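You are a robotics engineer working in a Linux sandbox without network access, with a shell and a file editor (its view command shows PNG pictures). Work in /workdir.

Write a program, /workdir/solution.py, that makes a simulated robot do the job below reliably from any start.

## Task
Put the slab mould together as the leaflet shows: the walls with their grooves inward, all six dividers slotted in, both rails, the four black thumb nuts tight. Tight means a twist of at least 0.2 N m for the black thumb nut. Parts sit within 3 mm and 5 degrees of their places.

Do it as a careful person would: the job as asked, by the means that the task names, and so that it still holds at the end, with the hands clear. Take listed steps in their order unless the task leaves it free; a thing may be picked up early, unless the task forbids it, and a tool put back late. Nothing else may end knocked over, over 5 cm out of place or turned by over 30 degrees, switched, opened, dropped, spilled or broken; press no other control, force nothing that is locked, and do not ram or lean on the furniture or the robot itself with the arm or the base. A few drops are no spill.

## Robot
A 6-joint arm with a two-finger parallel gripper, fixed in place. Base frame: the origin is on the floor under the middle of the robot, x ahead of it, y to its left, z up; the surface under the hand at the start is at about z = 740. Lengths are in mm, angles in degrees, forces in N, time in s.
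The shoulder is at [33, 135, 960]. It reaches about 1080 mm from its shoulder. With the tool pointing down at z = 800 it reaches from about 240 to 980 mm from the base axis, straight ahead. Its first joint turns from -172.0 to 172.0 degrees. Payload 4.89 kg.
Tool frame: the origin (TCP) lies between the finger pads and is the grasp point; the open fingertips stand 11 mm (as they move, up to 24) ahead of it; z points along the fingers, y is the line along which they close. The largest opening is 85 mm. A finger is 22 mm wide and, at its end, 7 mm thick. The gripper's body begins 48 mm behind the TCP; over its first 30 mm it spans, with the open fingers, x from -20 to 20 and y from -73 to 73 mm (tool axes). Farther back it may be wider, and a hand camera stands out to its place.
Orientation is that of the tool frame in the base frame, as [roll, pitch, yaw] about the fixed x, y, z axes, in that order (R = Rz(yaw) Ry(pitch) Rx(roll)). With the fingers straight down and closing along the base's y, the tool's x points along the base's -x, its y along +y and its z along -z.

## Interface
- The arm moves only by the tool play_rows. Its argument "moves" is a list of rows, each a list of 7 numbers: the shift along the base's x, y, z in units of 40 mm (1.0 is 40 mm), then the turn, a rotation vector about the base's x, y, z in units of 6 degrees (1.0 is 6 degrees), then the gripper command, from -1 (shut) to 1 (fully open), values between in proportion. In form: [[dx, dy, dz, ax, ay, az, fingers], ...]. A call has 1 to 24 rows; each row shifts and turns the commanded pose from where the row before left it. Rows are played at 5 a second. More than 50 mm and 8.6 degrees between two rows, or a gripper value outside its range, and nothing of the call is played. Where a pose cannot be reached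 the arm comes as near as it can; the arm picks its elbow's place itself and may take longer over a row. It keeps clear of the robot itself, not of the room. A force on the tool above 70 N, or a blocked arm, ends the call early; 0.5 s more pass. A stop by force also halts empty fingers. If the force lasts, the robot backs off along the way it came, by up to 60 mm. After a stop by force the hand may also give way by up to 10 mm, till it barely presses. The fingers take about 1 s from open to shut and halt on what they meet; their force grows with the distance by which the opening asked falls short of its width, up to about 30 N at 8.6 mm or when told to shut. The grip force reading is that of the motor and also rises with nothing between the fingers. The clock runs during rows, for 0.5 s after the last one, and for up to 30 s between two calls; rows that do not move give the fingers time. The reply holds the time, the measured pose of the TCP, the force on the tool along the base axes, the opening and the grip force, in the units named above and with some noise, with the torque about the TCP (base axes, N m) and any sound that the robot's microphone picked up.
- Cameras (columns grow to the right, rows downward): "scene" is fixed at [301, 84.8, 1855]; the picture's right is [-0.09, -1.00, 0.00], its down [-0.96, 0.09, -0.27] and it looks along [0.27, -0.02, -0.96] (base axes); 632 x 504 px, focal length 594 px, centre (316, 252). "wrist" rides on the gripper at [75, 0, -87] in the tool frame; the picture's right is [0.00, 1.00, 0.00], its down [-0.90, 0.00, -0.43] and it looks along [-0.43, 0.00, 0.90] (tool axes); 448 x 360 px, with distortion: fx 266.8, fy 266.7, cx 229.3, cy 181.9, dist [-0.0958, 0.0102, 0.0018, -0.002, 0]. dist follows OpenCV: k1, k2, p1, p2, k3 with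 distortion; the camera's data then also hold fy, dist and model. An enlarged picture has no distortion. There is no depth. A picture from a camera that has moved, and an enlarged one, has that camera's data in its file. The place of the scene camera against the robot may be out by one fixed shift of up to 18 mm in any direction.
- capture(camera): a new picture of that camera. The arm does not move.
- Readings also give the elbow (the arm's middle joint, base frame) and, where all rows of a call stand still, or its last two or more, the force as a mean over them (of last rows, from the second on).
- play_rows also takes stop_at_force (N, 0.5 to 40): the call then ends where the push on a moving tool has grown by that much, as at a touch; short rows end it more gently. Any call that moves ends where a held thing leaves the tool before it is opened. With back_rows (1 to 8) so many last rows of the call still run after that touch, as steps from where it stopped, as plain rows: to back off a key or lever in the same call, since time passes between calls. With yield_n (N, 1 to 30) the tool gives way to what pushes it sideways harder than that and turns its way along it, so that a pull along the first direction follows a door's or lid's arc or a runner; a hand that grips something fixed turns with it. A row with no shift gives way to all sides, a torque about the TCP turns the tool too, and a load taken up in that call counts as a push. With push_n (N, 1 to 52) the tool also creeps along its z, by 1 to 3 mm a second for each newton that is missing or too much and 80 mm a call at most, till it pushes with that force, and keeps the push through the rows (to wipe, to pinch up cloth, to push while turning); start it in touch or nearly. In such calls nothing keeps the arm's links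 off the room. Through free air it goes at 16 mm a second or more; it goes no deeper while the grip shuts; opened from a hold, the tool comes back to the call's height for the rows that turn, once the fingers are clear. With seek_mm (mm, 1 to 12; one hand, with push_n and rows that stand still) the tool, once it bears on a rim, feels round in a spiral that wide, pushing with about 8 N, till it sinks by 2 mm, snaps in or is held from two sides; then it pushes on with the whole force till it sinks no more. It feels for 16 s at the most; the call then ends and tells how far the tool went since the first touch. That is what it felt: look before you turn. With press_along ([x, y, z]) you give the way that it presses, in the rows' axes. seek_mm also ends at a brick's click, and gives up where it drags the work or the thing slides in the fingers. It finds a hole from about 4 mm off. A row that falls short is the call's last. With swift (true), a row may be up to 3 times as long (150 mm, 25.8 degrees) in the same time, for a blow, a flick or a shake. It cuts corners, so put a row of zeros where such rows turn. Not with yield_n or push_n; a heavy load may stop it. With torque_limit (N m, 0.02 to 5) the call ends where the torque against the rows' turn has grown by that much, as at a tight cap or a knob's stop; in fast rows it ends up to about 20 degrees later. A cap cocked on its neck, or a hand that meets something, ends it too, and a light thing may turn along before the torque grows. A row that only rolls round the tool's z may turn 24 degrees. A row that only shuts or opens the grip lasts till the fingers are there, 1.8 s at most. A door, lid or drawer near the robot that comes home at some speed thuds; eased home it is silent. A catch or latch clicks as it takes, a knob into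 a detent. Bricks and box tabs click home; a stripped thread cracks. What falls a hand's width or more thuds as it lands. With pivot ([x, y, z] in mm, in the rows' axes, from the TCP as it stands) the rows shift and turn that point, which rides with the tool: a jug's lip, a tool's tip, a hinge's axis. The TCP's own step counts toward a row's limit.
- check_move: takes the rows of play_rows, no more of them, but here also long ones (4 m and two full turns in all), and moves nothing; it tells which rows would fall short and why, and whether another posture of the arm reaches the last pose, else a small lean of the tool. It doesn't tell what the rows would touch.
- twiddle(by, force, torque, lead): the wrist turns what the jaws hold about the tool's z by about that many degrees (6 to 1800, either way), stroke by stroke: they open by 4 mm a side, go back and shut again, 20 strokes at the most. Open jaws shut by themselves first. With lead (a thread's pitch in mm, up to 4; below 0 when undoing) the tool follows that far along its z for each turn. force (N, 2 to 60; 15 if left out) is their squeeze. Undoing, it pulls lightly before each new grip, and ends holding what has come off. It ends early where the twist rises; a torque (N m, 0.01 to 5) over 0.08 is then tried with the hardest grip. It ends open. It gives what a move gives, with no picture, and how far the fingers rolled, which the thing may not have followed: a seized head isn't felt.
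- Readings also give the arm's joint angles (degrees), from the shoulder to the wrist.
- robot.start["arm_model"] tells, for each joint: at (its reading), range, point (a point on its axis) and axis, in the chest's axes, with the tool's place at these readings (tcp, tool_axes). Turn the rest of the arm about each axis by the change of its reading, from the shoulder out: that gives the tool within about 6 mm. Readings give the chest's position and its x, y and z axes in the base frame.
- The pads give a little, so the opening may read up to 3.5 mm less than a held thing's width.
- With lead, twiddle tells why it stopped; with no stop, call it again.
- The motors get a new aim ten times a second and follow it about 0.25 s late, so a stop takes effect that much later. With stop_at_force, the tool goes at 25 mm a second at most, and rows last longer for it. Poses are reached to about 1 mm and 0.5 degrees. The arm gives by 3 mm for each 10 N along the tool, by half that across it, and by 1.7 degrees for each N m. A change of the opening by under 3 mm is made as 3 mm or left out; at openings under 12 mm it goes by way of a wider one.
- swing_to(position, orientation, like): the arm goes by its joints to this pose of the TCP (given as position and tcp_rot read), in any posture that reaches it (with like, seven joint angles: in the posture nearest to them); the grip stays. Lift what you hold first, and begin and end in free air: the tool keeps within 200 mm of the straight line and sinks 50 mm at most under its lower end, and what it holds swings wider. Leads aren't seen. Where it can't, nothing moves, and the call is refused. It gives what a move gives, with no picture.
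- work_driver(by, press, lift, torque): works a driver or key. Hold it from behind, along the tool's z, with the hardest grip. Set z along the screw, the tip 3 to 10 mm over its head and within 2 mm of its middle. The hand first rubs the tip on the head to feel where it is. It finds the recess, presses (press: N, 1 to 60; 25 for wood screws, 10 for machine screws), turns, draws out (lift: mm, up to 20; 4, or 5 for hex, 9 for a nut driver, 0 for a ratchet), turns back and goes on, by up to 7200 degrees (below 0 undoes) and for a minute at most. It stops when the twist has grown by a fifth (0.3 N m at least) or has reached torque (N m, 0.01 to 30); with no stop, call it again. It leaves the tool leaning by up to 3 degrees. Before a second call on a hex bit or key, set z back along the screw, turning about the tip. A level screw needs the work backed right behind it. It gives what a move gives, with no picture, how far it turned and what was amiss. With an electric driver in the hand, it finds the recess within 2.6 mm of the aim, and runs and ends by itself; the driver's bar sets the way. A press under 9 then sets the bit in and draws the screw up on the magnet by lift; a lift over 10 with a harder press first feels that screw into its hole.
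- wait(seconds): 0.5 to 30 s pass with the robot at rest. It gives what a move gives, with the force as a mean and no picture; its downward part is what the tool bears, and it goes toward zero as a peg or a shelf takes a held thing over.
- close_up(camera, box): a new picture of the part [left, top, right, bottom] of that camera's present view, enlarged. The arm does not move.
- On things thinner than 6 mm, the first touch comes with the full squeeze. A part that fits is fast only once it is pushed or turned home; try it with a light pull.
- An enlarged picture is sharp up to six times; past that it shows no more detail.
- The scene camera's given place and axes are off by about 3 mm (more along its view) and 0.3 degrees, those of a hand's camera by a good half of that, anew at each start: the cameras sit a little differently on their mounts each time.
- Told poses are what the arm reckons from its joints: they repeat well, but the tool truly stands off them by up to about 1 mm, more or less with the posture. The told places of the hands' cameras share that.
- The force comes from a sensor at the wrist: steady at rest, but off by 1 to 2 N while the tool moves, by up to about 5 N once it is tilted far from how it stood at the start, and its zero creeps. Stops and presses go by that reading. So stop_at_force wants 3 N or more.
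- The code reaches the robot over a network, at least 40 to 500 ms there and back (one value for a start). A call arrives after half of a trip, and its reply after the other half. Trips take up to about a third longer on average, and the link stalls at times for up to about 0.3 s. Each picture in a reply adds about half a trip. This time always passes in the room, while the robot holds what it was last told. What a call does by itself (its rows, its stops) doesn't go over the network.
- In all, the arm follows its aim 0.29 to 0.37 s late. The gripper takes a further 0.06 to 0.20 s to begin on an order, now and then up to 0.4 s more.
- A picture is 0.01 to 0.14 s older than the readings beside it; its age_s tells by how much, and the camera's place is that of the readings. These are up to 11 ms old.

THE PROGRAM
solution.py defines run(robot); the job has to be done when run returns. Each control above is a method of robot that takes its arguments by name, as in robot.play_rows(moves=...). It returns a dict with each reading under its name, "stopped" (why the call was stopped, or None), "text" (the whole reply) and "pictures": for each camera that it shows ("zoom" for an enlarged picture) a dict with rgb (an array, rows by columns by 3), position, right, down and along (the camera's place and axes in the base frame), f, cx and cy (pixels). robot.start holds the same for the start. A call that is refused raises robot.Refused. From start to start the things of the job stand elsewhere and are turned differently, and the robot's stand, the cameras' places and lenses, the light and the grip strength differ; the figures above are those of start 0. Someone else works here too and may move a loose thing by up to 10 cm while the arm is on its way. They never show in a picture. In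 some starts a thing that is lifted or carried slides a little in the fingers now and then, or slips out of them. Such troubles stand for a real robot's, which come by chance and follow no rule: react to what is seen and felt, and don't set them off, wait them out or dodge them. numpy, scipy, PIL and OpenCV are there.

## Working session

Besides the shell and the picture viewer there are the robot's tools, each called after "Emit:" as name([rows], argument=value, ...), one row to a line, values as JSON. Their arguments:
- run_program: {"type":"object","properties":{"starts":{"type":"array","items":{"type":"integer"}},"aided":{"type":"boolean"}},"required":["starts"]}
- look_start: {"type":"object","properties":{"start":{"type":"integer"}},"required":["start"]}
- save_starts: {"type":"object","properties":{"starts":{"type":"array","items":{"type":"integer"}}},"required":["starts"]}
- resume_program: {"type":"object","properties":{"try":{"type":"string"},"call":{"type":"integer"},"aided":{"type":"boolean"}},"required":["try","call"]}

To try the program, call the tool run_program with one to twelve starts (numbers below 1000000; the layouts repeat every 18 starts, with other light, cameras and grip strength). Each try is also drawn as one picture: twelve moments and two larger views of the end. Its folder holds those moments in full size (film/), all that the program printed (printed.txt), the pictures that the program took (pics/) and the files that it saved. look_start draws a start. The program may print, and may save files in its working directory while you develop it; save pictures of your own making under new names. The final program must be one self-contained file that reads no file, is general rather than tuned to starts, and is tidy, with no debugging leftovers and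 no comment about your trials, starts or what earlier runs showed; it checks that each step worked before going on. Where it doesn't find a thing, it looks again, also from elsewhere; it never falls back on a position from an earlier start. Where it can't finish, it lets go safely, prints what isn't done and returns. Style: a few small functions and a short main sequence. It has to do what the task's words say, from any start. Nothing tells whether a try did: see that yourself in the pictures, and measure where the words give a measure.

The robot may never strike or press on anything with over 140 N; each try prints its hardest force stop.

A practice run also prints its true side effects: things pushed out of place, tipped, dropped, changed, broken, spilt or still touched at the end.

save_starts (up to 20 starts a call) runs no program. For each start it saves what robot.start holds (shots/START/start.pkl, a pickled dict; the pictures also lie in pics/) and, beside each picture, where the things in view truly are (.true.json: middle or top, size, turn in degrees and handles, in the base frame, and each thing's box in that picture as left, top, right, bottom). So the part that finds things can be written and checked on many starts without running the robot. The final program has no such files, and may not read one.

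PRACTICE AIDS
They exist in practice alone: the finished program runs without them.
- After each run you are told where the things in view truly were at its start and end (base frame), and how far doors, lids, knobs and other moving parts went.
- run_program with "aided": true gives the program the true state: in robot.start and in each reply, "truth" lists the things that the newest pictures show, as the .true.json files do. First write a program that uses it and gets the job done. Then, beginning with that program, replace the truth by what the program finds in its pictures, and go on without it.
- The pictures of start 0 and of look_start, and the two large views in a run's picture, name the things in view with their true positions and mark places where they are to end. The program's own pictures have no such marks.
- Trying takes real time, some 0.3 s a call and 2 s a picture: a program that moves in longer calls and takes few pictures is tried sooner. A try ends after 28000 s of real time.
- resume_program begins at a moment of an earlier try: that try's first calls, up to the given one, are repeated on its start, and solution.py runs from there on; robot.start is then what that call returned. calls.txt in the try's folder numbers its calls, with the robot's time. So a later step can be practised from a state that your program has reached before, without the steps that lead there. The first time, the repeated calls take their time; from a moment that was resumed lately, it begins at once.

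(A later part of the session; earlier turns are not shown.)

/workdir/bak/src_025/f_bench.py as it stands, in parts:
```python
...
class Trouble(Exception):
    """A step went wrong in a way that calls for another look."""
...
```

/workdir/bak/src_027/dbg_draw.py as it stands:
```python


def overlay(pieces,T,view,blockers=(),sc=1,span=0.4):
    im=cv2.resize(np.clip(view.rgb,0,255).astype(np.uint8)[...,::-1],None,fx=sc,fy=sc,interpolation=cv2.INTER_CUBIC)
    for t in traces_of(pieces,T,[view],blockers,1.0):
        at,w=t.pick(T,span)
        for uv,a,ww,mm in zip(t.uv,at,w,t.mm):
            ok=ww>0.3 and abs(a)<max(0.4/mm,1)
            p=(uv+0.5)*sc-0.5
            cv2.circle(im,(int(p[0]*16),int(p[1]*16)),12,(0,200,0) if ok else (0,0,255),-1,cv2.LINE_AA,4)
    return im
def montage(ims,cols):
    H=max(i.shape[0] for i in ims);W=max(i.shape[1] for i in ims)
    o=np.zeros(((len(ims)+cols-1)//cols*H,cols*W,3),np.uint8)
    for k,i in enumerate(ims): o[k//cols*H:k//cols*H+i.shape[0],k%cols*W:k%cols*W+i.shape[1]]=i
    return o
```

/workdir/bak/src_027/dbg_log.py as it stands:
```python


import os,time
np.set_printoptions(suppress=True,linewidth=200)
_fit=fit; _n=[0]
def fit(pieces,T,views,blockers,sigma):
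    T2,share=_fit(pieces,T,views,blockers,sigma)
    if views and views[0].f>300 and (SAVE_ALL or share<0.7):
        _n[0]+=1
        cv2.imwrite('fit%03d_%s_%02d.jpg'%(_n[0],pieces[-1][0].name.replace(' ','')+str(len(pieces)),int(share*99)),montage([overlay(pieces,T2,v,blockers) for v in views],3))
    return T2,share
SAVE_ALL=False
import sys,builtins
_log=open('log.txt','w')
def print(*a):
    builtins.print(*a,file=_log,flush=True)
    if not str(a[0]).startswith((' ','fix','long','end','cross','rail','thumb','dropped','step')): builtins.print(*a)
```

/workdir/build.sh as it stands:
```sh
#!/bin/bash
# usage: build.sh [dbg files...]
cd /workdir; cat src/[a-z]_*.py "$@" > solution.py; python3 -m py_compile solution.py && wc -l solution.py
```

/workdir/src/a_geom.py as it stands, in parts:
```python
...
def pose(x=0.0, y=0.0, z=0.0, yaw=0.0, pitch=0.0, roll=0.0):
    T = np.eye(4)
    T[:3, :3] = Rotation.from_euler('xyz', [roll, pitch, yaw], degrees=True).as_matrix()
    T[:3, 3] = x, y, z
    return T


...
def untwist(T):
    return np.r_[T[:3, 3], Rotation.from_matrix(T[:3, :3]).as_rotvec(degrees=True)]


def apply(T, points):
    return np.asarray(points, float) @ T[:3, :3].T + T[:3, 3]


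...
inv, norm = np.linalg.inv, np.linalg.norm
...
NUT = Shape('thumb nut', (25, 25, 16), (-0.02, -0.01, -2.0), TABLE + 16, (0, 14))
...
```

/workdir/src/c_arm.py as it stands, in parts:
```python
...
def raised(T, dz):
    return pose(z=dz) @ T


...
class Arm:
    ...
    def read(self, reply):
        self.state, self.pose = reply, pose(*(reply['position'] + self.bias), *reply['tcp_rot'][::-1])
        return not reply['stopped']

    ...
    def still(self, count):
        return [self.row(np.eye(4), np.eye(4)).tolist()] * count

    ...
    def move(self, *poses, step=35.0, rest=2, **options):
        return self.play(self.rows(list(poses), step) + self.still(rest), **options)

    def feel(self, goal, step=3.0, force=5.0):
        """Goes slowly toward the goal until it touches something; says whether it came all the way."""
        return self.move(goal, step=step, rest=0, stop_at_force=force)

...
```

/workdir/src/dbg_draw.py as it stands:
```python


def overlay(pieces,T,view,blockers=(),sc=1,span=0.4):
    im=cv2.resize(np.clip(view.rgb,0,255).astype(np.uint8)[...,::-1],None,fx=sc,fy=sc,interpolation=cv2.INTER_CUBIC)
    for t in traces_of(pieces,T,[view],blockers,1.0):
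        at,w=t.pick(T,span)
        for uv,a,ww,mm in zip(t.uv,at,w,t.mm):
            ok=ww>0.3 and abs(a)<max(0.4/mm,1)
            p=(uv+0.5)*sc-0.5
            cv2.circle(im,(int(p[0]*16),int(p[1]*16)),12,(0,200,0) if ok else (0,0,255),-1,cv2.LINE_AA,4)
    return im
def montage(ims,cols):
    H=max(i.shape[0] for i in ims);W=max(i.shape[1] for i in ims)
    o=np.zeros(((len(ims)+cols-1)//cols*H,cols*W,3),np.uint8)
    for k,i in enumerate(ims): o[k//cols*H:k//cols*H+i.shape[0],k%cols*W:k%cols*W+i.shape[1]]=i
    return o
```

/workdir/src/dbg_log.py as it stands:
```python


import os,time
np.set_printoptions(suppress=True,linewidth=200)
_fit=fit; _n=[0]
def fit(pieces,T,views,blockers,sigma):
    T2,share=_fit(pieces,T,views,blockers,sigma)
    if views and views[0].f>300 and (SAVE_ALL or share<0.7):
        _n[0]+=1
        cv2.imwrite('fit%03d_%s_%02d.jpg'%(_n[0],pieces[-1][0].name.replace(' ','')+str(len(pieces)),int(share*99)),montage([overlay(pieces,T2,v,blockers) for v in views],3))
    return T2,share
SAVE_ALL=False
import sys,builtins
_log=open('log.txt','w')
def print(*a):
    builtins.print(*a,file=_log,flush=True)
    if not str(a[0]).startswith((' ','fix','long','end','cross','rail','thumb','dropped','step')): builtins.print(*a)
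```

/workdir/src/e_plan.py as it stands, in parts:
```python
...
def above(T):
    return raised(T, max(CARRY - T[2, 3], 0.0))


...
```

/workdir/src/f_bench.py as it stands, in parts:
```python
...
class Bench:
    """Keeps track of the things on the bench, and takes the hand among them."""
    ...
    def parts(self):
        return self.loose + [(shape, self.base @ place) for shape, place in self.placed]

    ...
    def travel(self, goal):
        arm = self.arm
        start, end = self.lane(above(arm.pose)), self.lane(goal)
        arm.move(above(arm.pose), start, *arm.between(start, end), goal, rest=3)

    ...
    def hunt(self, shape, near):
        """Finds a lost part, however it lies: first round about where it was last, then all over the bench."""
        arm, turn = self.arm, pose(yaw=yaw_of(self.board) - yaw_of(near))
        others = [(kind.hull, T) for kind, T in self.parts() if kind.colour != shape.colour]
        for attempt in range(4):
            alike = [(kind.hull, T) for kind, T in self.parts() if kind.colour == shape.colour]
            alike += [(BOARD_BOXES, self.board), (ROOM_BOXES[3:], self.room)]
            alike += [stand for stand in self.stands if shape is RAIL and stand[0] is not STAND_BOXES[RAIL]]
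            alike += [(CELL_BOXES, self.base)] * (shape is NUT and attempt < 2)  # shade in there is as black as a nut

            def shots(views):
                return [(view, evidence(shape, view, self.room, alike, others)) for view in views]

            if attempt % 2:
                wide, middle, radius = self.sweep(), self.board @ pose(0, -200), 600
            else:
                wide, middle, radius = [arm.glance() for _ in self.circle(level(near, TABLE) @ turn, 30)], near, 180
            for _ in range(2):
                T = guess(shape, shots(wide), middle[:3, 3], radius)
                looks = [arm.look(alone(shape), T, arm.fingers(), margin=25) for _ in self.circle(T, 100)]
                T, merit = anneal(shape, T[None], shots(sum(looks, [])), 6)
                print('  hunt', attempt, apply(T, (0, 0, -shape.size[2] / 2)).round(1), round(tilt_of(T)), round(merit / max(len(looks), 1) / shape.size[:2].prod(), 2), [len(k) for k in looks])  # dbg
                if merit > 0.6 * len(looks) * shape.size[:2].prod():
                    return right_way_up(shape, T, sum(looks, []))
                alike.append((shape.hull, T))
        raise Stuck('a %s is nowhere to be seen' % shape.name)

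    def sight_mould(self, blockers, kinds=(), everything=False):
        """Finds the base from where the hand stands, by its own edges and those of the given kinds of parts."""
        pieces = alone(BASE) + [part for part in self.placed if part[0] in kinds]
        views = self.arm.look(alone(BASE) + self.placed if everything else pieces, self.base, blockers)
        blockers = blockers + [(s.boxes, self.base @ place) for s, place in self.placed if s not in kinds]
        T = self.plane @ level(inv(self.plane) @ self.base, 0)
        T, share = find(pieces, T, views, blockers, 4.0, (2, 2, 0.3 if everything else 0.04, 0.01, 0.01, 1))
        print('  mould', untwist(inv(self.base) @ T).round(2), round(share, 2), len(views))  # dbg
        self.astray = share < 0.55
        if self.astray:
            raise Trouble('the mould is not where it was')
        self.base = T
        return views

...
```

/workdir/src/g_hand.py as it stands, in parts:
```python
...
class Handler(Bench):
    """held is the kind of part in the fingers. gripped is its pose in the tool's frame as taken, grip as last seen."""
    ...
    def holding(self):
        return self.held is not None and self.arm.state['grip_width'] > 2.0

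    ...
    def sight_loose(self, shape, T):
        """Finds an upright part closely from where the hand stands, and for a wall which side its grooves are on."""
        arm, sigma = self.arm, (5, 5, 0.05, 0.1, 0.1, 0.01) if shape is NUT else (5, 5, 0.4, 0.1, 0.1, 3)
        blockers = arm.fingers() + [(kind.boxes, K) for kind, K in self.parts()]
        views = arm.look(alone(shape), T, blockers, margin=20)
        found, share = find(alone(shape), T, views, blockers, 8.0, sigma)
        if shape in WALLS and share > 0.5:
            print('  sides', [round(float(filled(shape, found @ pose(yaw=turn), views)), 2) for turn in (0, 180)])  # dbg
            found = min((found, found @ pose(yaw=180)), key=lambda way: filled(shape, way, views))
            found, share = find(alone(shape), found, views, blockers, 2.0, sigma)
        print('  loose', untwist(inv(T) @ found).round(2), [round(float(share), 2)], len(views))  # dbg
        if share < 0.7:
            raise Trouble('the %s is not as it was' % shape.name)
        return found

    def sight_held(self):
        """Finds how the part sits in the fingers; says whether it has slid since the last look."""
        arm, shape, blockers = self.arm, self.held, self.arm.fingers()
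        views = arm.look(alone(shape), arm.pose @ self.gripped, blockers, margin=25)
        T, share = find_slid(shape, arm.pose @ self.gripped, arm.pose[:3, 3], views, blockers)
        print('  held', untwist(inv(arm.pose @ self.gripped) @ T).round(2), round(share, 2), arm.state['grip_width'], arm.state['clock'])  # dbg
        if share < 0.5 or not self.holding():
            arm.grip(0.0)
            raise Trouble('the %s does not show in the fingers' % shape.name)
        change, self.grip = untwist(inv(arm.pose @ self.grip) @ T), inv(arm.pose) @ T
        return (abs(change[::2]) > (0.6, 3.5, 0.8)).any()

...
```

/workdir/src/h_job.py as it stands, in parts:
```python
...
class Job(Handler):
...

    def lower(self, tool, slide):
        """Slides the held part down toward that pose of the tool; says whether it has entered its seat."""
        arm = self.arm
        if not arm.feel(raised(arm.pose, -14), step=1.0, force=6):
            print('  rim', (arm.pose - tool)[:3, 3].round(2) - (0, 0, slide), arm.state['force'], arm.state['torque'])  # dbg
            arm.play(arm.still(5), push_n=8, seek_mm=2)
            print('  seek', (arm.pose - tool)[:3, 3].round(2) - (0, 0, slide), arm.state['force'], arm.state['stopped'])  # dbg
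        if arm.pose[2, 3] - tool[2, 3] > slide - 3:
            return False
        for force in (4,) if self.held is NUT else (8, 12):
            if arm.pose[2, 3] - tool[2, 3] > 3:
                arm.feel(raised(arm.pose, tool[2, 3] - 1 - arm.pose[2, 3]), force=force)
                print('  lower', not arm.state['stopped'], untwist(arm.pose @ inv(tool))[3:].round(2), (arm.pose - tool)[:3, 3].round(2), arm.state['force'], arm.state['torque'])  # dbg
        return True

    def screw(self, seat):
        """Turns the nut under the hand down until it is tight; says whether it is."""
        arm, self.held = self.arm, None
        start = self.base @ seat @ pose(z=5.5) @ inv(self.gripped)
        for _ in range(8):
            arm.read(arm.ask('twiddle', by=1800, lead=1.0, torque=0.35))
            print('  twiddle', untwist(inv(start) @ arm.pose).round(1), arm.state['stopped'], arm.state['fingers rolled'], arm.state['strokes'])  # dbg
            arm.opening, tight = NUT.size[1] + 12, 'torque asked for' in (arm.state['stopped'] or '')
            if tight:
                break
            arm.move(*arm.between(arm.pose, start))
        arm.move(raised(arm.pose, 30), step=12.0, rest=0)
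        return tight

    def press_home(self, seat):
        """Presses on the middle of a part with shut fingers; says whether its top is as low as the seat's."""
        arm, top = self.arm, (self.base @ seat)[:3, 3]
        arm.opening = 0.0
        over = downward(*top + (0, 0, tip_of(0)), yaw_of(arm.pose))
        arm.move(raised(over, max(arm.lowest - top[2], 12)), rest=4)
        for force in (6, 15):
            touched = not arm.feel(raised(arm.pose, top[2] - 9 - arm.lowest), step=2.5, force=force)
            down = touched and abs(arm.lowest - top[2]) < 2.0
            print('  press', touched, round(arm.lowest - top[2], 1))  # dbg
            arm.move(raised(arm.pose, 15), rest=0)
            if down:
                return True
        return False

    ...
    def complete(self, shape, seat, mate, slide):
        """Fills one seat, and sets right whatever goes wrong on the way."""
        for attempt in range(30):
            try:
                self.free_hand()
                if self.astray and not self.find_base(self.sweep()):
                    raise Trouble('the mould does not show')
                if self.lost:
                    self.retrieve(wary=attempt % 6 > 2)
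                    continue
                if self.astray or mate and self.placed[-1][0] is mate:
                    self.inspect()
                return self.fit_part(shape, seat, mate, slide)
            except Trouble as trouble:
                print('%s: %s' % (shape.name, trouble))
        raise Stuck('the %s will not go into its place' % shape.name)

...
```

View /workdir/tmp/a.jpg

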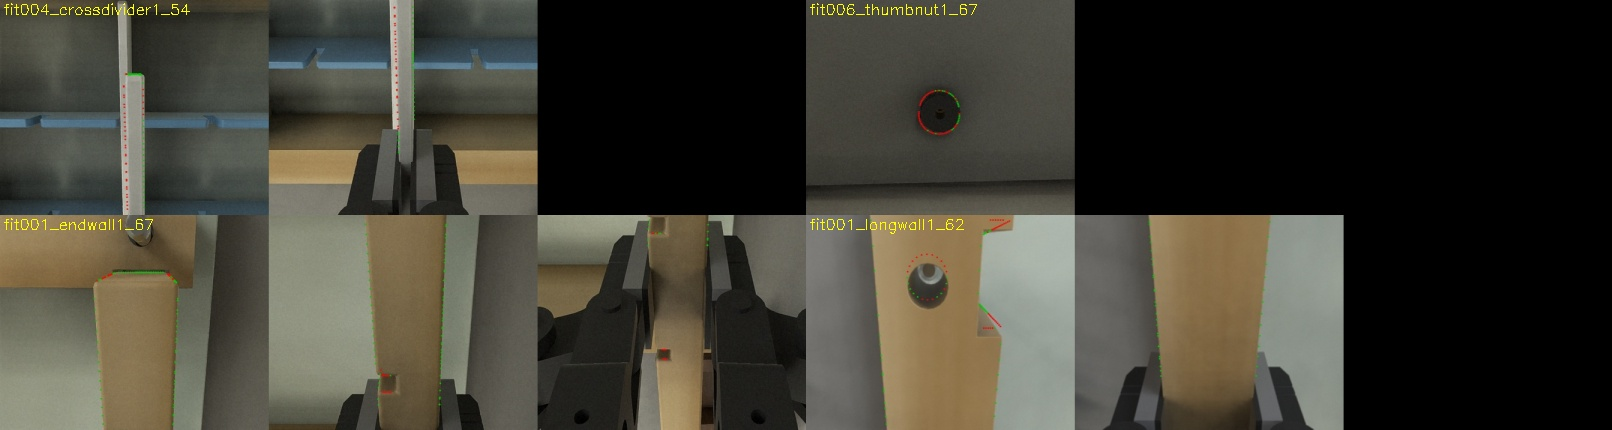

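```bash
cd /workdir && python3 - <<'EOF'
import re
def sub(f,a,b):
    s=open(f).read(); assert s.count(a)==1,(f,a,s.count(a)); open(f,'w').write(s.replace(a,b))
sub('src/f_bench.py',"self.astray = share < 0.55","self.astray = share < (0.55 if everything else 0.4)")
sub('src/f_bench.py',"if merit > 0.6 * len(looks) * shape.size[:2].prod():","if merit > (0.6 if attempt < 2 else 0.4) * len(looks) * shape.size[:2].prod():")
sub('src/g_hand.py',"if share < 0.7:\n            raise Trouble('the %s is not as it was'","if share < (0.55 if shape is NUT else 0.7):\n            raise Trouble('the %s is not as it was'")
sub('src/g_hand.py',"if share < 0.5 or not self.holding():","if share < 0.4 or not self.holding():")
s=open('src/h_job.py').read()
a=s.index("    def lower("); b=s.index("    def screw(")
s=s[:a]+'''    def lower(self, tool, slide):
        """Slides the held part down to that pose of the tool, feeling round where it catches; says whether it went in."""
        arm = self.arm

        def height():
            return arm.pose[2, 3] - tool[2, 3]

        for goal, step, force in ((slide - 7, 1.0, 6), (-1, 3.0, 7), (-1, 3.0, 9)):
            if height() > 6 and not arm.feel(raised(arm.pose, goal - height()), step, force) and height() > 8:
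                print('  rim', (arm.pose - tool)[:3, 3].round(1), arm.state['force'])  # dbg
                arm.play(arm.still(5), push_n=8, seek_mm=2)
                print('  seek', (arm.pose - tool)[:3, 3].round(1), arm.state['force'], (arm.state['stopped'] or '')[17:50])  # dbg
            if height() > slide - 3:
                return False
        print('  lower', not arm.state['stopped'], untwist(arm.pose @ inv(tool))[3:].round(2), (arm.pose - tool)[:3, 3].round(2), arm.state['force'], arm.state['torque'])  # dbg
        return True

'''+s[b:]
s=s.replace("abs(arm.lowest - top[2]) < 2.0","abs(arm.lowest - top[2]) < 2.5")
s=s.replace("if self.astray or mate and self.placed[-1][0] is mate:","if attempt or mate and self.placed[-1][0] is mate:")
open('src/h_job.py','w').write(s)
EOF
cat > src/dbg_inject.py <<'EOF'


# injects slips out of the fingers at random moments of a carry
_start=int(os.getcwd().split('start')[-1]); _rng=np.random.default_rng(_start); _S=dict(n=None,drops=0,job=None,truth={})
P_DROP,MAX_DROPS,ROWS=0.3,4,(2,20)
_take=Handler.take
def take(self,shape,T,grip,beyond=0.0):
    _S['n']=None; _S['job']=self
    _take(self,shape,T,grip,beyond)
    if _S['drops']<MAX_DROPS and _rng.random()<(P_DROP/3 if beyond else P_DROP): _S['n']=int(_rng.integers(*ROWS))
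Handler.take=take
_play=Arm.play
def play(self,rows,**options):
    job=_S['job']
    if _S['n'] is None or options or not job.held: return _play(self,rows,**options)
    if len(rows)<=_S['n']:
        _S['n']-=len(rows); return _play(self,rows)
    n=_S['n']; _S['n']=None; _S['drops']+=1
    rows=rows[:n+3]+self.still(max(0,n+3-len(rows)))
    w=(self.state['grip_width']+12)/42.5-1
    rows=[r if k<max(n-2,0) else r[:6]+[w] for k,r in enumerate(rows)]
    try: _play(self,rows); _play(self,self.still(5))
    except Trouble: pass
    print('  DROP',self.pose[:3,3].round(),apply(inv(job.base),self.pose[:3,3]).round())
    raise Trouble('injected')
Arm.play=play
_ask=Arm.ask
def ask(self,control,**a):
    r=_ask(self,control,**a)
    if control=='close_up' and _S.get('hunting'): _S['seen'].extend(r.get('truth',[]))
    if control!='close_up' and ('force' in (r.get('stopped') or '') and 'stop_at_force' not in a or 'blocked' in (r.get('stopped') or '')): print('  HARD',r['stopped'][:100],r['position'],r['force'])
    if control!='close_up' and r.get('sound'): print('  sound',r['sound'])
    return r
Arm.ask=ask
_hunt=Bench.hunt
def hunt(self,shape,near):
    _S['hunting']=True; _S['seen']=[]; T=None
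    try:
        T=_hunt(self,shape,near); return T
    finally:
        _S['hunting']=False
        known=[apply(K,(0,0,-shape.size[2]/2)) for s,K in self.parts() if s is shape]
        ts={tuple(np.round(t['centre'])):t for t in _S['seen'] if t['name'].endswith(shape.name) and not any(norm(np.array(t['centre'])-k)<9 for k in known)}
        print('  truth',[([int(v) for v in c],round(t['tilt']),apply(inv(self.base),c).round().astype(int).tolist()) for c,t in list(ts.items())[:2]])
Bench.hunt=hunt
_screw=Job.screw
def screw(self,seat):
    r=_screw(self,seat); _S.setdefault('nuts',[]).append((seat,self.gripped)); return r
Job.screw=screw
_let_go=Job.let_go
def let_go(self):
    if len(self.placed)==16 and RETIGHT:
        arm=self.arm
        for seat,g in _S['nuts'][-4:]:
            tool=self.base@seat@inv(g); arm.opening=37.; self.travel(above(tool)); arm.move(raised(tool,20)); arm.feel(tool)
            arm.read(arm.ask('twiddle',by=360,lead=1.0,torque=0.2)); print('  again',arm.state['fingers rolled'],arm.state['strokes'],arm.state['stopped'][:90])
            arm.move(raised(arm.pose,30),step=12.,rest=0)
        print(' '+arm.state['text'][:0])
    _let_go(self)
Job.let_go=let_go
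RETIGHT=_start%4==0
EOF
grep twiddle runs/027_start133/log.txt | head -3; ./build.sh src/dbg_draw.py src/dbg_log.py src/dbg_inject.py; sed -n 1,5p runs/027_start133/calls.txt; grep -i -m3 "sound\|thud" runs/027_start132/calls.txt
```

```text
  twiddle [  0.5  -0.2   1.3   0.9  -0.4 159.6] None 1060.0 7
  twiddle [  1.4  -0.5   1.8  -0.5  -0.3 159.3] None 1060.0 7
  twiddle [ 0.7  0.   0.4  0.6 -0.1 79.3] the twist at the wrist rose to the torque asked for 306.0 6
1506 solution.py
1 1.0 s play_rows
2 3.9 s play_rows
3 4.0 s close_up
4 6.7 s play_rows
5 6.8 s close_up
```

```bash
cd /workdir && python3 - <<'EOF'
s=open('src/dbg_inject.py').read()
s=s.replace("    if control!='close_up' and r.get('sound'): print('  sound',r['sound'])\n","    for k in r:\n        if control!='close_up' and k not in _KEYS and k not in self.robot.start and k not in ('fingers rolled','strokes','truth'): print('  key',k,str(r[k])[:80]); _KEYS.add(k if 'sound' not in k and 'hear' not in k else 0)\n")
s=s.replace("_ask=Arm.ask\n","_ask=Arm.ask; _KEYS=set()\n")
open('src/dbg_inject.py','w').write(s)
EOF
./build.sh src/dbg_draw.py src/dbg_log.py src/dbg_inject.py; rm -rf runs/02[3-5]*/pics runs/01*/pics
```

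```text
1507 solution.py
```

Emit:
run_program(starts=[144,145,146,147,148,149,150,151,152,153,154,155], aided=true)

```text
start 144: the program ran to its end; ended at 2254 s after 895 calls; force stops 0; side effects: none; picture: runs/028_start144/film.png
truly, at the start (base frame, mm): slab mould base middle [625.0, 45.0, 784.0], turned 91.0 degrees; long wall middle [472.0, 322.0, 762.0], turned -90.0 degrees; end wall middle [741.0, -273.0, 762.0], turned -69.0 degrees; long divider middle [614.0, -294.0, 769.0], turned -103.0 degrees; clamp rail middle [711.0, 315.0, 756.0], turned -75.0 degrees; long wall middle [587.0, 364.0, 762.0], turned 83.0 degrees; end wall middle [910.0, -232.0, 762.0], turned -50.0 degrees; long divider middle [648.0, -301.0, 769.0], turned -103.0 degrees; clamp rail middle [763.0, 329.0, 756.0], turned -75.0 degrees; cross divider middle [482.0, -264.0, 769.0], turned -103.0 degrees; cross divider middle [515.0, -271.0, 769.0], turned -103.0 degrees; cross divider middle [548.0, -279.0, 769.0], turned -103.0 degrees; cross divider middle [581.0, -286.0, 769.0], turned -103.0 degrees; black thumb nut middle [849.0, 459.0, 748.0], turned -30.0 degrees; black thumb nut middle [813.0, 533.0, 748.0], turned 155.0 degrees; black thumb nut middle [845.0, 287.0, 748.0], turned 120.0 degrees
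truly, at the end (base frame, mm): slab mould base middle [625.0, 45.0, 784.0], turned 91.0 degrees; long wall middle [533.0, 44.0, 782.0], turned 91.0 degrees; end wall middle [741.0, -273.0, 762.0], turned -69.0 degrees; long divider middle [614.0, -294.0, 769.0], turned -103.0 degrees; clamp rail middle [769.0, 149.0, 763.0], turned 97.0 degrees; long wall middle [672.0, 223.0, 757.0], turned -6.0 degrees; end wall middle [910.0, -232.0, 762.0], turned -50.0 degrees; long divider middle [648.0, -301.0, 769.0], turned -103.0 degrees; clamp rail middle [762.0, 328.0, 766.0], turned -69.0 degrees; cross divider middle [482.0, -264.0, 769.0], turned -103.0 degrees; cross divider middle [515.0, -271.0, 769.0], turned -103.0 degrees; cross divider middle [548.0, -279.0, 769.0], turned -103.0 degrees; cross divider middle [581.0, -286.0, 769.0], turned -103.0 degrees; black thumb nut middle [849.0, 459.0, 748.0], turned -30.0 degrees; black thumb nut middle [813.0, 533.0, 748.0], turned 155.0 degrees; black thumb nut middle [845.0, 287.0, 748.0], turned 120.0 degrees
Stopped: the long wall will not go into its place. Not in place: long wall, end wall, end wall, long divider, long divider, cross divider, cross divider, cross divider, cross divider, rail, rail, thumb nut, thumb nut, thumb nut, thumb nut.

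start 145: the program ran to its end; ended at 2762 s after 1187 calls; force stops 0; side effects: none; picture: runs/028_start145/film.png
truly, at the start (base frame, mm): slab mould base middle [602.0, -30.0, 784.0], turned -87.0 degrees; long wall middle [411.0, 308.0, 762.0], turned 62.0 degrees; end wall middle [772.0, -288.0, 762.0], turned -81.0 degrees; long divider middle [655.0, -320.0, 769.0], turned -89.0 degrees; clamp rail middle [681.0, 280.0, 756.0], turned -78.0 degrees; long wall middle [569.0, 300.0, 762.0], turned 91.0 degrees; end wall middle [878.0, -322.0, 762.0], turned -80.0 degrees; long divider middle [689.0, -320.0, 769.0], turned -89.0 degrees; clamp rail middle [734.0, 291.0, 756.0], turned -78.0 degrees; cross divider middle [519.0, -322.0, 769.0], turned -89.0 degrees; cross divider middle [553.0, -321.0, 769.0], turned -89.0 degrees; cross divider middle [587.0, -321.0, 769.0], turned -89.0 degrees; cross divider middle [621.0, -321.0, 769.0], turned -89.0 degrees; black thumb nut middle [774.0, 492.0, 748.0], turned 95.0 degrees; black thumb nut middle [830.0, 270.0, 748.0], turned -161.0 degrees; black thumb nut middle [783.0, 55.0, 748.0], turned -3.0 degrees
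truly, at the end (base frame, mm): slab mould base middle [600.0, -29.0, 784.0], turned -86.0 degrees; long wall middle [692.0, -24.0, 782.0], turned -86.0 degrees; end wall middle [594.0, 87.0, 782.0], turned -177.0 degrees; long divider middle [575.0, -29.0, 782.0], turned -86.0 degrees; clamp rail middle [593.0, 87.0, 809.0], turned -176.0 degrees; long wall middle [509.0, -35.0, 782.0], turned 94.0 degrees; end wall middle [609.0, -146.0, 782.0], turned -177.0 degrees; long divider middle [628.0, -26.0, 782.0], turned -86.0 degrees; clamp rail middle [607.0, -145.0, 809.0], turned -176.0 degrees; cross divider middle [603.0, -50.0, 782.0], turned 3.0 degrees; cross divider middle [600.0, -5.0, 782.0], turned 3.0 degrees; cross divider middle [597.0, 39.0, 782.0], turned -177.0 degrees; cross divider middle [606.0, -94.0, 782.0], turned 3.0 degrees; black thumb nut middle [686.0, 92.0, 822.0], turned 24.0 degrees; black thumb nut middle [499.0, 80.0, 822.0], turned 157.0 degrees; black thumb nut middle [701.0, -139.0, 822.0], turned -73.0 degrees
The mould is together and its nuts are tight.

start 146: the program ran to its end; ended at 2923 s after 1261 calls; force stops 0; side effects: none; picture: runs/028_start146/film.png
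truly, at the start (base frame, mm): slab mould base middle [439.0, -231.0, 784.0], turned -98.0 degrees; long wall middle [537.0, 133.0, 762.0], turned 85.0 degrees; end wall middle [834.0, -536.0, 762.0], turned 53.0 degrees; long divider middle [706.0, -603.0, 769.0], turned -97.0 degrees; clamp rail middle [668.0, 73.0, 756.0], turned -78.0 degrees; long wall middle [601.0, 96.0, 762.0], turned 89.0 degrees; end wall middle [679.0, -387.0, 762.0], turned -25.0 degrees; long divider middle [740.0, -607.0, 769.0], turned -97.0 degrees; clamp rail middle [721.0, 85.0, 756.0], turned -78.0 degrees; cross divider middle [571.0, -588.0, 769.0], turned -97.0 degrees; cross divider middle [605.0, -591.0, 769.0], turned -97.0 degrees; cross divider middle [638.0, -595.0, 769.0], turned -97.0 degrees; cross divider middle [672.0, -599.0, 769.0], turned -97.0 degrees; black thumb nut middle [944.0, 39.0, 748.0], turned 35.0 degrees; black thumb nut middle [652.0, -130.0, 748.0], turned 99.0 degrees; black thumb nut middle [752.0, -309.0, 748.0], turned -80.0 degrees
truly, at the end (base frame, mm): slab mould base middle [439.0, -231.0, 784.0], turned -98.0 degrees; long wall middle [529.0, -244.0, 782.0], turned -98.0 degrees; end wall middle [422.0, -346.0, 782.0], turned 172.0 degrees; long divider middle [412.0, -228.0, 782.0], turned -98.0 degrees; clamp rail middle [668.0, 73.0, 756.0], turned -78.0 degrees; long wall middle [349.0, -218.0, 782.0], turned 82.0 degrees; end wall middle [456.0, -116.0, 782.0], turned -8.0 degrees; long divider middle [309.0, 42.0, 742.0], turned 109.0 degrees; clamp rail middle [721.0, 85.0, 756.0], turned -78.0 degrees; cross divider middle [571.0, -588.0, 769.0], turned -97.0 degrees; cross divider middle [605.0, -591.0, 769.0], turned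 -97.0 degrees; cross divider middle [638.0, -595.0, 769.0], turned -97.0 degrees; cross divider middle [672.0, -599.0, 769.0], turned -97.0 degrees; black thumb nut middle [944.0, 39.0, 748.0], turned 35.0 degrees; black thumb nut middle [652.0, -130.0, 748.0], turned 99.0 degrees; black thumb nut middle [752.0, -309.0, 748.0], turned -80.0 degrees
Stopped: the long divider will not go into its place. Not in place: long divider, cross divider, cross divider, cross divider, cross divider, rail, rail, thumb nut, thumb nut, thumb nut, thumb nut.

start 147: the program ran to its end; ended at 2893 s after 1215 calls; force stops 0; side effects: none; picture: runs/028_start147/film.png
truly, at the start (base frame, mm): slab mould base middle [480.0, -217.0, 784.0], turned 144.0 degrees; long wall middle [702.0, -23.0, 762.0], turned -170.0 degrees; end wall middle [668.0, -431.0, 762.0], turned -144.0 degrees; long divider middle [394.0, -534.0, 769.0], turned -134.0 degrees; clamp rail middle [933.0, -83.0, 756.0], turned -138.0 degrees; long wall middle [882.0, -39.0, 762.0], turned 44.0 degrees; end wall middle [607.0, -757.0, 762.0], turned 114.0 degrees; long divider middle [418.0, -557.0, 769.0], turned -134.0 degrees; clamp rail middle [969.0, -123.0, 756.0], turned -138.0 degrees; cross divider middle [296.0, -440.0, 769.0], turned -134.0 degrees; cross divider middle [320.0, -463.0, 769.0], turned -134.0 degrees; cross divider middle [345.0, -487.0, 769.0], turned -134.0 degrees; cross divider middle [369.0, -510.0, 769.0], turned -134.0 degrees; black thumb nut middle [877.0, -271.0, 748.0], turned -180.0 degrees; black thumb nut middle [810.0, -232.0, 748.0], turned -137.0 degrees; black thumb nut middle [954.0, -229.0, 748.0], turned 88.0 degrees
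truly, at the end (base frame, mm): slab mould base middle [480.0, -216.0, 784.0], turned 144.0 degrees; long wall middle [533.0, -142.0, 782.0], turned -36.0 degrees; end wall middle [575.0, -284.0, 782.0], turned -126.0 degrees; long divider middle [497.0, -194.0, 782.0], turned -36.0 degrees; clamp rail middle [573.0, -284.0, 809.0], turned 54.0 degrees; long wall middle [427.0, -289.0, 782.0], turned 144.0 degrees; end wall middle [386.0, -147.0, 782.0], turned 54.0 degrees; long divider middle [464.0, -237.0, 782.0], turned -36.0 degrees; clamp rail middle [386.0, -147.0, 809.0], turned 54.0 degrees; cross divider middle [498.0, -228.0, 782.0], turned 52.0 degrees; cross divider middle [462.0, -203.0, 782.0], turned -128.0 degrees; cross divider middle [534.0, -254.0, 782.0], turned -128.0 degrees; cross divider middle [427.0, -176.0, 782.0], turned -128.0 degrees; black thumb nut middle [629.0, -209.0, 822.0], turned 161.0 degrees; black thumb nut middle [331.0, -223.0, 822.0], turned 180.0 degrees; black thumb nut middle [441.0, -72.0, 822.0], turned -82.0 degrees
The mould is together and its nuts are tight.

start 148: the program ran to its end; ended at 2110 s after 846 calls; force stops 0; side effects: none; picture: runs/028_start148/film.png
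truly, at the start (base frame, mm): slab mould base middle [578.0, -226.0, 784.0], turned -92.0 degrees; long wall middle [345.0, -136.0, 762.0], turned 62.0 degrees; end wall middle [435.0, -542.0, 762.0], turned -122.0 degrees; long divider middle [661.0, -527.0, 769.0], turned -91.0 degrees; clamp rail middle [587.0, 142.0, 756.0], turned -94.0 degrees; long wall middle [391.0, 137.0, 762.0], turned 170.0 degrees; end wall middle [851.0, -522.0, 762.0], turned 138.0 degrees; long divider middle [695.0, -528.0, 769.0], turned -91.0 degrees; clamp rail middle [641.0, 138.0, 756.0], turned -94.0 degrees; cross divider middle [525.0, -526.0, 769.0], turned -91.0 degrees; cross divider middle [559.0, -526.0, 769.0], turned -91.0 degrees; cross divider middle [593.0, -527.0, 769.0], turned -91.0 degrees; cross divider middle [627.0, -527.0, 769.0], turned -91.0 degrees; black thumb nut middle [732.0, 139.0, 748.0], turned -111.0 degrees; black thumb nut middle [820.0, 63.0, 748.0], turned -93.0 degrees; black thumb nut middle [608.0, 1.0, 748.0], turned -11.0 degrees
truly, at the end (base frame, mm): slab mould base middle [577.0, -225.0, 784.0], turned -92.0 degrees; long wall middle [486.0, -222.0, 782.0], turned 87.0 degrees; end wall middle [583.0, -109.0, 782.0], turned -2.0 degrees; long divider middle [551.0, -225.0, 782.0], turned -92.0 degrees; clamp rail middle [581.0, -109.0, 809.0], turned 177.0 degrees; long wall middle [669.0, -230.0, 782.0], turned -92.0 degrees; end wall middle [573.0, -342.0, 782.0], turned 178.0 degrees; long divider middle [605.0, -228.0, 782.0], turned -93.0 degrees; clamp rail middle [572.0, -341.0, 809.0], turned 177.0 degrees; cross divider middle [581.0, -161.0, 782.0], turned -3.0 degrees; cross divider middle [578.0, -248.0, 782.0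], turned -3.0 degrees; cross divider middle [579.0, -204.0, 782.0], turned -3.0 degrees; cross divider middle [576.0, -293.0, 782.0], turned -3.0 degrees; black thumb nut middle [675.0, -113.0, 822.0], turned -8.0 degrees; black thumb nut middle [479.0, -337.0, 822.0], turned -174.0 degrees; black thumb nut middle [665.0, -345.0, 822.0], turned -71.0 degrees
The mould is together and its nuts are tight.

start 149: the program ran to its end; ended at 4252 s after 1580 calls; force stops 0; side effects: none; picture: runs/028_start149/film.png
truly, at the start (base frame, mm): slab mould base middle [649.0, -155.0, 784.0], turned -174.0 degrees; long wall middle [403.0, 28.0, 762.0], turned -109.0 degrees; end wall middle [769.0, -421.0, 762.0], turned -92.0 degrees; long divider middle [649.0, -460.0, 769.0], turned -105.0 degrees; clamp rail middle [683.0, 141.0, 756.0], turned -85.0 degrees; long wall middle [606.0, 171.0, 762.0], turned 89.0 degrees; end wall middle [892.0, -501.0, 762.0], turned -14.0 degrees; long divider middle [682.0, -469.0, 769.0], turned -105.0 degrees; clamp rail middle [737.0, 146.0, 756.0], turned -85.0 degrees; cross divider middle [518.0, -425.0, 769.0], turned -105.0 degrees; cross divider middle [550.0, -433.0, 769.0], turned -105.0 degrees; cross divider middle [583.0, -442.0, 769.0], turned -105.0 degrees; cross divider middle [616.0, -451.0, 769.0], turned -105.0 degrees; black thumb nut middle [752.0, 373.0, 748.0], turned -121.0 degrees; black thumb nut middle [835.0, 131.0, 748.0], turned -172.0 degrees; black thumb nut middle [505.0, 21.0, 748.0], turned 146.0 degrees
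truly, at the end (base frame, mm): slab mould base middle [648.0, -154.0, 784.0], turned -174.0 degrees; long wall middle [639.0, -64.0, 782.0], turned 6.0 degrees; end wall middle [765.0, -144.0, 782.0], turned -84.0 degrees; long divider middle [648.0, -129.0, 782.0], turned -174.0 degrees; clamp rail middle [764.0, -142.0, 809.0], turned -84.0 degrees; long wall middle [658.0, -245.0, 782.0], turned -174.0 degrees; end wall middle [533.0, -167.0, 782.0], turned 96.0 degrees; long divider middle [653.0, -183.0, 782.0], turned -174.0 degrees; clamp rail middle [532.0, -166.0, 809.0], turned -84.0 degrees; cross divider middle [628.0, -158.0, 782.0], turned -84.0 degrees; cross divider middle [584.0, -162.0, 782.0], turned -84.0 degrees; cross divider middle [672.0, -153.0, 782.0], turned -85.0 degrees; cross divider middle [716.0, -149.0, 782.0], turned 96.0 degrees; black thumb nut middle [773.0, -235.0, 822.0], turned 111.0 degrees; black thumb nut middle [523.0, -73.0, 822.0], turned 137.0 degrees; black thumb nut middle [542.0, -259.0, 822.0], turned 143.0 degrees
The mould is together and its nuts are tight.

start 150: the program ran to its end; ended at 2040 s after 877 calls; force stops 0; side effects: none; picture: runs/028_start150/film.png
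truly, at the start (base frame, mm): slab mould base middle [606.0, -152.0, 784.0], turned 93.0 degrees; long wall middle [316.0, 45.0, 762.0], turned -116.0 degrees; end wall middle [709.0, -439.0, 762.0], turned -88.0 degrees; long divider middle [611.0, -452.0, 769.0], turned -100.0 degrees; clamp rail middle [652.0, 134.0, 756.0], turned -72.0 degrees; long wall middle [550.0, 184.0, 762.0], turned 81.0 degrees; end wall middle [878.0, -484.0, 762.0], turned 153.0 degrees; long divider middle [644.0, -458.0, 769.0], turned -100.0 degrees; clamp rail middle [704.0, 150.0, 756.0], turned -72.0 degrees; cross divider middle [477.0, -428.0, 769.0], turned -100.0 degrees; cross divider middle [511.0, -434.0, 769.0], turned -100.0 degrees; cross divider middle [544.0, -440.0, 769.0], turned -100.0 degrees; cross divider middle [578.0, -446.0, 769.0], turned -100.0 degrees; black thumb nut middle [850.0, 200.0, 748.0], turned 1.0 degrees; black thumb nut middle [678.0, 305.0, 748.0], turned 95.0 degrees; black thumb nut middle [753.0, 289.0, 748.0], turned 130.0 degrees
truly, at the end (base frame, mm): slab mould base middle [605.0, -151.0, 784.0], turned 93.0 degrees; long wall middle [696.0, -147.0, 782.0], turned -88.0 degrees; end wall middle [601.0, -35.0, 782.0], turned 3.0 degrees; long divider middle [578.0, -153.0, 782.0], turned 92.0 degrees; clamp rail middle [599.0, -36.0, 809.0], turned 2.0 degrees; long wall middle [514.0, -156.0, 782.0], turned 92.0 degrees; end wall middle [610.0, -268.0, 782.0], turned -177.0 degrees; long divider middle [632.0, -151.0, 782.0], turned -88.0 degrees; clamp rail middle [610.0, -267.0, 809.0], turned 3.0 degrees; cross divider middle [607.0, -218.0, 782.0], turned 2.0 degrees; cross divider middle [603.0, -85.0, 782.0], turned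 2.0 degrees; cross divider middle [605.0, -130.0, 782.0], turned 2.0 degrees; cross divider middle [606.0, -173.0, 782.0], turned 2.0 degrees; black thumb nut middle [703.0, -263.0, 822.0], turned -71.0 degrees; black thumb nut middle [517.0, -271.0, 822.0], turned -4.0 degrees; black thumb nut middle [693.0, -31.0, 822.0], turned 76.0 degrees
The mould is together and its nuts are tight.

start 151: the program ran to its end; ended at 2659 s after 1249 calls; force stops 0; side effects: none; picture: runs/028_start151/film.png
truly, at the start (base frame, mm): slab mould base middle [561.0, -196.0, 784.0], turned 3.0 degrees; long wall middle [639.0, 129.0, 762.0], turned -81.0 degrees; end wall middle [803.0, -496.0, 762.0], turned -59.0 degrees; long divider middle [642.0, -449.0, 769.0], turned -63.0 degrees; clamp rail middle [751.0, 143.0, 756.0], turned -75.0 degrees; long wall middle [448.0, 99.0, 762.0], turned 88.0 degrees; end wall middle [813.0, -249.0, 762.0], turned -108.0 degrees; long divider middle [672.0, -433.0, 769.0], turned -63.0 degrees; clamp rail middle [803.0, 157.0, 756.0], turned -75.0 degrees; cross divider middle [521.0, -511.0, 769.0], turned -63.0 degrees; cross divider middle [551.0, -495.0, 769.0], turned -63.0 degrees; cross divider middle [581.0, -480.0, 769.0], turned -63.0 degrees; cross divider middle [611.0, -464.0, 769.0], turned -63.0 degrees; black thumb nut middle [813.0, -128.0, 748.0], turned 178.0 degrees; black thumb nut middle [888.0, -20.0, 748.0], turned 11.0 degrees; black thumb nut middle [885.0, -219.0, 748.0], turned -140.0 degrees
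truly, at the end (base frame, mm): slab mould base middle [560.0, -194.0, 784.0], turned 3.0 degrees; long wall middle [565.0, -285.0, 782.0], turned -177.0 degrees; end wall middle [444.0, -200.0, 782.0], turned 93.0 degrees; long divider middle [560.0, -222.0, 782.0], turned 3.0 degrees; clamp rail middle [676.0, -189.0, 809.0], turned 93.0 degrees; long wall middle [556.0, -103.0, 782.0], turned 3.0 degrees; end wall middle [676.0, -188.0, 782.0], turned -87.0 degrees; long divider middle [558.0, -168.0, 782.0], turned 3.0 degrees; clamp rail middle [444.0, -199.0, 809.0], turned -87.0 degrees; cross divider middle [493.0, -198.0, 782.0], turned -87.0 degrees; cross divider middle [625.0, -192.0, 782.0], turned 93.0 degrees; cross divider middle [537.0, -195.0, 782.0], turned -87.0 degrees; cross divider middle [581.0, -193.0, 782.0], turned 93.0 degrees; black thumb nut middle [449.0, -293.0, 822.0], turned 105.0 degrees; black thumb nut middle [680.0, -282.0, 822.0], turned -53.0 degrees; black thumb nut middle [671.0, -95.0, 822.0], turned 179.0 degrees
The mould is together and its nuts are tight.

start 152: the program ran to its end; ended at 2340 s after 1011 calls; force stops 0; side effects: none; picture: runs/028_start152/film.png
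truly, at the start (base frame, mm): slab mould base middle [418.0, -188.0, 784.0], turned -6.0 degrees; long wall middle [356.0, 265.0, 762.0], turned 142.0 degrees; end wall middle [342.0, -476.0, 762.0], turned 136.0 degrees; long divider middle [639.0, -441.0, 769.0], turned -94.0 degrees; clamp rail middle [645.0, 121.0, 756.0], turned -89.0 degrees; long wall middle [507.0, 111.0, 762.0], turned 94.0 degrees; end wall middle [882.0, -374.0, 762.0], turned -3.0 degrees; long divider middle [673.0, -443.0, 769.0], turned -94.0 degrees; clamp rail middle [699.0, 122.0, 756.0], turned -89.0 degrees; cross divider middle [504.0, -432.0, 769.0], turned -94.0 degrees; cross divider middle [538.0, -434.0, 769.0], turned -94.0 degrees; cross divider middle [572.0, -436.0, 769.0], turned -94.0 degrees; cross divider middle [605.0, -438.0, 769.0], turned -94.0 degrees; black thumb nut middle [692.0, 426.0, 748.0], turned -128.0 degrees; black thumb nut middle [871.0, 209.0, 748.0], turned 171.0 degrees; black thumb nut middle [758.0, 169.0, 748.0], turned -71.0 degrees
truly, at the end (base frame, mm): slab mould base middle [416.0, -186.0, 784.0], turned -6.0 degrees; long wall middle [407.0, -276.0, 782.0], turned 174.0 degrees; end wall middle [301.0, -174.0, 782.0], turned 84.0 degrees; long divider middle [414.0, -213.0, 782.0], turned -6.0 degrees; clamp rail middle [301.0, -174.0, 809.0], turned -96.0 degrees; long wall middle [426.0, -95.0, 782.0], turned -6.0 degrees; end wall middle [532.0, -198.0, 782.0], turned -96.0 degrees; long divider middle [420.0, -160.0, 782.0], turned -6.0 degrees; clamp rail middle [531.0, -198.0, 809.0], turned -96.0 degrees; cross divider middle [395.0, -184.0, 782.0], turned -96.0 degrees; cross divider middle [439.0, -189.0, 782.0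], turned -96.0 degrees; cross divider middle [351.0, -180.0, 782.0], turned -96.0 degrees; cross divider middle [483.0, -194.0, 782.0], turned -96.0 degrees; black thumb nut middle [311.0, -81.0, 822.0], turned -23.0 degrees; black thumb nut middle [522.0, -291.0, 822.0], turned 95.0 degrees; black thumb nut middle [291.0, -267.0, 822.0], turned -175.0 degrees
The mould is together and its nuts are tight.

start 153: the program ran to its end; ended at 4134 s after 1809 calls; force stops 0; side effects: none; picture: runs/028_start153/film.png
truly, at the start (base frame, mm): slab mould base middle [537.0, -104.0, 784.0], turned -91.0 degrees; long wall middle [355.0, 279.0, 762.0], turned -127.0 degrees; end wall middle [674.0, -416.0, 762.0], turned -104.0 degrees; long divider middle [528.0, -404.0, 769.0], turned -108.0 degrees; clamp rail middle [620.0, 166.0, 756.0], turned -90.0 degrees; long wall middle [530.0, 225.0, 762.0], turned 103.0 degrees; end wall middle [830.0, -409.0, 762.0], turned -163.0 degrees; long divider middle [560.0, -415.0, 769.0], turned -108.0 degrees; clamp rail middle [674.0, 166.0, 756.0], turned -90.0 degrees; cross divider middle [399.0, -361.0, 769.0], turned -108.0 degrees; cross divider middle [431.0, -371.0, 769.0], turned -108.0 degrees; cross divider middle [464.0, -382.0, 769.0], turned -108.0 degrees; cross divider middle [496.0, -393.0, 769.0], turned -108.0 degrees; black thumb nut middle [863.0, 287.0, 748.0], turned -70.0 degrees; black thumb nut middle [627.0, 400.0, 748.0], turned -51.0 degrees; black thumb nut middle [790.0, 204.0, 748.0], turned 153.0 degrees
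truly, at the end (base frame, mm): slab mould base middle [540.0, -105.0, 784.0], turned -93.0 degrees; long wall middle [632.0, -109.0, 782.0], turned -92.0 degrees; end wall middle [545.0, 11.0, 782.0], turned 178.0 degrees; long divider middle [514.0, -104.0, 782.0], turned -92.0 degrees; clamp rail middle [546.0, 10.0, 809.0], turned 177.0 degrees; long wall middle [449.0, -102.0, 782.0], turned 88.0 degrees; end wall middle [536.0, -221.0, 782.0], turned 178.0 degrees; long divider middle [568.0, -106.0, 782.0], turned -92.0 degrees; clamp rail middle [535.0, -222.0, 809.0], turned 178.0 degrees; cross divider middle [539.0, -171.0, 782.0], turned -3.0 degrees; cross divider middle [541.0, -127.0, 782.0], turned -3.0 degrees; cross divider middle [542.0, -83.0, 782.0], turned -3.0 degrees; cross divider middle [543.0, -39.0, 782.0], turned -3.0 degrees; black thumb nut middle [863.0, 287.0, 748.0], turned -70.0 degrees; black thumb nut middle [627.0, 400.0, 748.0], turned -51.0 degrees; black thumb nut middle [790.0, 204.0, 748.0], turned 153.0 degrees
Stopped: the thumb nut will not go into its place. Not in place: thumb nut, thumb nut, thumb nut, thumb nut.

start 154: the program ran to its end; ended at 2117 s after 962 calls; force stops 0; side effects: none; picture: runs/028_start154/film.png
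truly, at the start (base frame, mm): slab mould base middle [620.0, -68.0, 784.0], turned -81.0 degrees; long wall middle [549.0, 307.0, 762.0], turned -95.0 degrees; end wall middle [704.0, -342.0, 762.0], turned -71.0 degrees; long divider middle [536.0, -367.0, 769.0], turned -96.0 degrees; clamp rail middle [627.0, 267.0, 756.0], turned -96.0 degrees; long wall middle [379.0, 107.0, 762.0], turned 89.0 degrees; end wall middle [861.0, -341.0, 762.0], turned -159.0 degrees; long divider middle [570.0, -370.0, 769.0], turned -96.0 degrees; clamp rail middle [680.0, 262.0, 756.0], turned -96.0 degrees; cross divider middle [401.0, -353.0, 769.0], turned -96.0 degrees; cross divider middle [435.0, -356.0, 769.0], turned -96.0 degrees; cross divider middle [468.0, -360.0, 769.0], turned -96.0 degrees; cross divider middle [502.0, -363.0, 769.0], turned -96.0 degrees; black thumb nut middle [631.0, 407.0, 748.0], turned 114.0 degrees; black thumb nut middle [833.0, 261.0, 748.0], turned -78.0 degrees; black thumb nut middle [648.0, 463.0, 748.0], turned -95.0 degrees
truly, at the end (base frame, mm): slab mould base middle [616.0, -66.0, 784.0], turned -81.0 degrees; long wall middle [706.0, -51.0, 782.0], turned -81.0 degrees; end wall middle [598.0, 48.0, 782.0], turned -170.0 degrees; long divider middle [644.0, -63.0, 782.0], turned -81.0 degrees; clamp rail middle [634.0, -181.0, 809.0], turned -171.0 degrees; long wall middle [527.0, -81.0, 782.0], turned 99.0 degrees; end wall middle [636.0, -181.0, 782.0], turned -171.0 degrees; long divider middle [591.0, -71.0, 782.0], turned -81.0 degrees; clamp rail middle [597.0, 48.0, 809.0], turned -171.0 degrees; cross divider middle [628.0, -132.0, 782.0], turned 9.0 degrees; cross divider middle [607.0, -1.0, 782.0], turned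 9.0 degrees; cross divider middle [621.0, -88.0, 782.0], turned 9.0 degrees; cross divider middle [614.0, -45.0, 782.0], turned 9.0 degrees; black thumb nut middle [505.0, 33.0, 822.0], turned -113.0 degrees; black thumb nut middle [727.0, -166.0, 822.0], turned -165.0 degrees; black thumb nut middle [690.0, 63.0, 822.0], turned 178.0 degrees
The mould is together and its nuts are tight.

start 155: the program ran to its end; ended at 4104 s after 2023 calls; force stops 0; side effects: none; picture: runs/028_start155/film.png
truly, at the start (base frame, mm): slab mould base middle [619.0, 144.0, 784.0], turned -179.0 degrees; long wall middle [416.0, 471.0, 762.0], turned -39.0 degrees; end wall middle [790.0, -137.0, 762.0], turned -92.0 degrees; long divider middle [627.0, -135.0, 769.0], turned -85.0 degrees; clamp rail middle [648.0, 475.0, 756.0], turned -78.0 degrees; long wall middle [577.0, 501.0, 762.0], turned 90.0 degrees; end wall middle [936.0, -144.0, 762.0], turned -25.0 degrees; long divider middle [660.0, -132.0, 769.0], turned -85.0 degrees; clamp rail middle [701.0, 486.0, 756.0], turned -78.0 degrees; cross divider middle [491.0, -148.0, 769.0], turned -85.0 degrees; cross divider middle [525.0, -145.0, 769.0], turned -85.0 degrees; cross divider middle [559.0, -141.0, 769.0], turned -85.0 degrees; cross divider middle [593.0, -138.0, 769.0], turned -85.0 degrees; black thumb nut middle [808.0, 575.0, 748.0], turned 69.0 degrees; black thumb nut middle [680.0, 319.0, 748.0], turned 70.0 degrees; black thumb nut middle [618.0, 312.0, 748.0], turned -9.0 degrees
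truly, at the end (base frame, mm): slab mould base middle [619.0, 144.0, 784.0], turned -179.0 degrees; long wall middle [622.0, 52.0, 782.0], turned -179.0 degrees; end wall middle [736.0, 147.0, 782.0], turned -89.0 degrees; long divider middle [622.0, 117.0, 782.0], turned 1.0 degrees; clamp rail middle [648.0, 475.0, 756.0], turned -78.0 degrees; long wall middle [617.0, 235.0, 782.0], turned 1.0 degrees; end wall middle [503.0, 141.0, 782.0], turned 92.0 degrees; long divider middle [619.0, 171.0, 782.0], turned 1.0 degrees; clamp rail middle [701.0, 486.0, 756.0], turned -78.0 degrees; cross divider middle [599.0, 144.0, 782.0], turned 93.0 degrees; cross divider middle [259.0, -6.0, 742.0], turned 157.0 degrees; cross divider middle [642.0, 145.0, 782.0], turned 92.0 degrees; cross divider middle [434.0, 435.0, 762.0], turned 139.0 degrees; black thumb nut middle [808.0, 575.0, 748.0], turned 69.0 degrees; black thumb nut middle [680.0, 319.0, 748.0], turned 70.0 degrees; black thumb nut middle [618.0, 312.0, 748.0], turned -9.0 degrees
Stopped: the cross divider will not go into its place. Not in place: cross divider, cross divider, rail, rail, thumb nut, thumb nut, thumb nut, thumb nut.
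```

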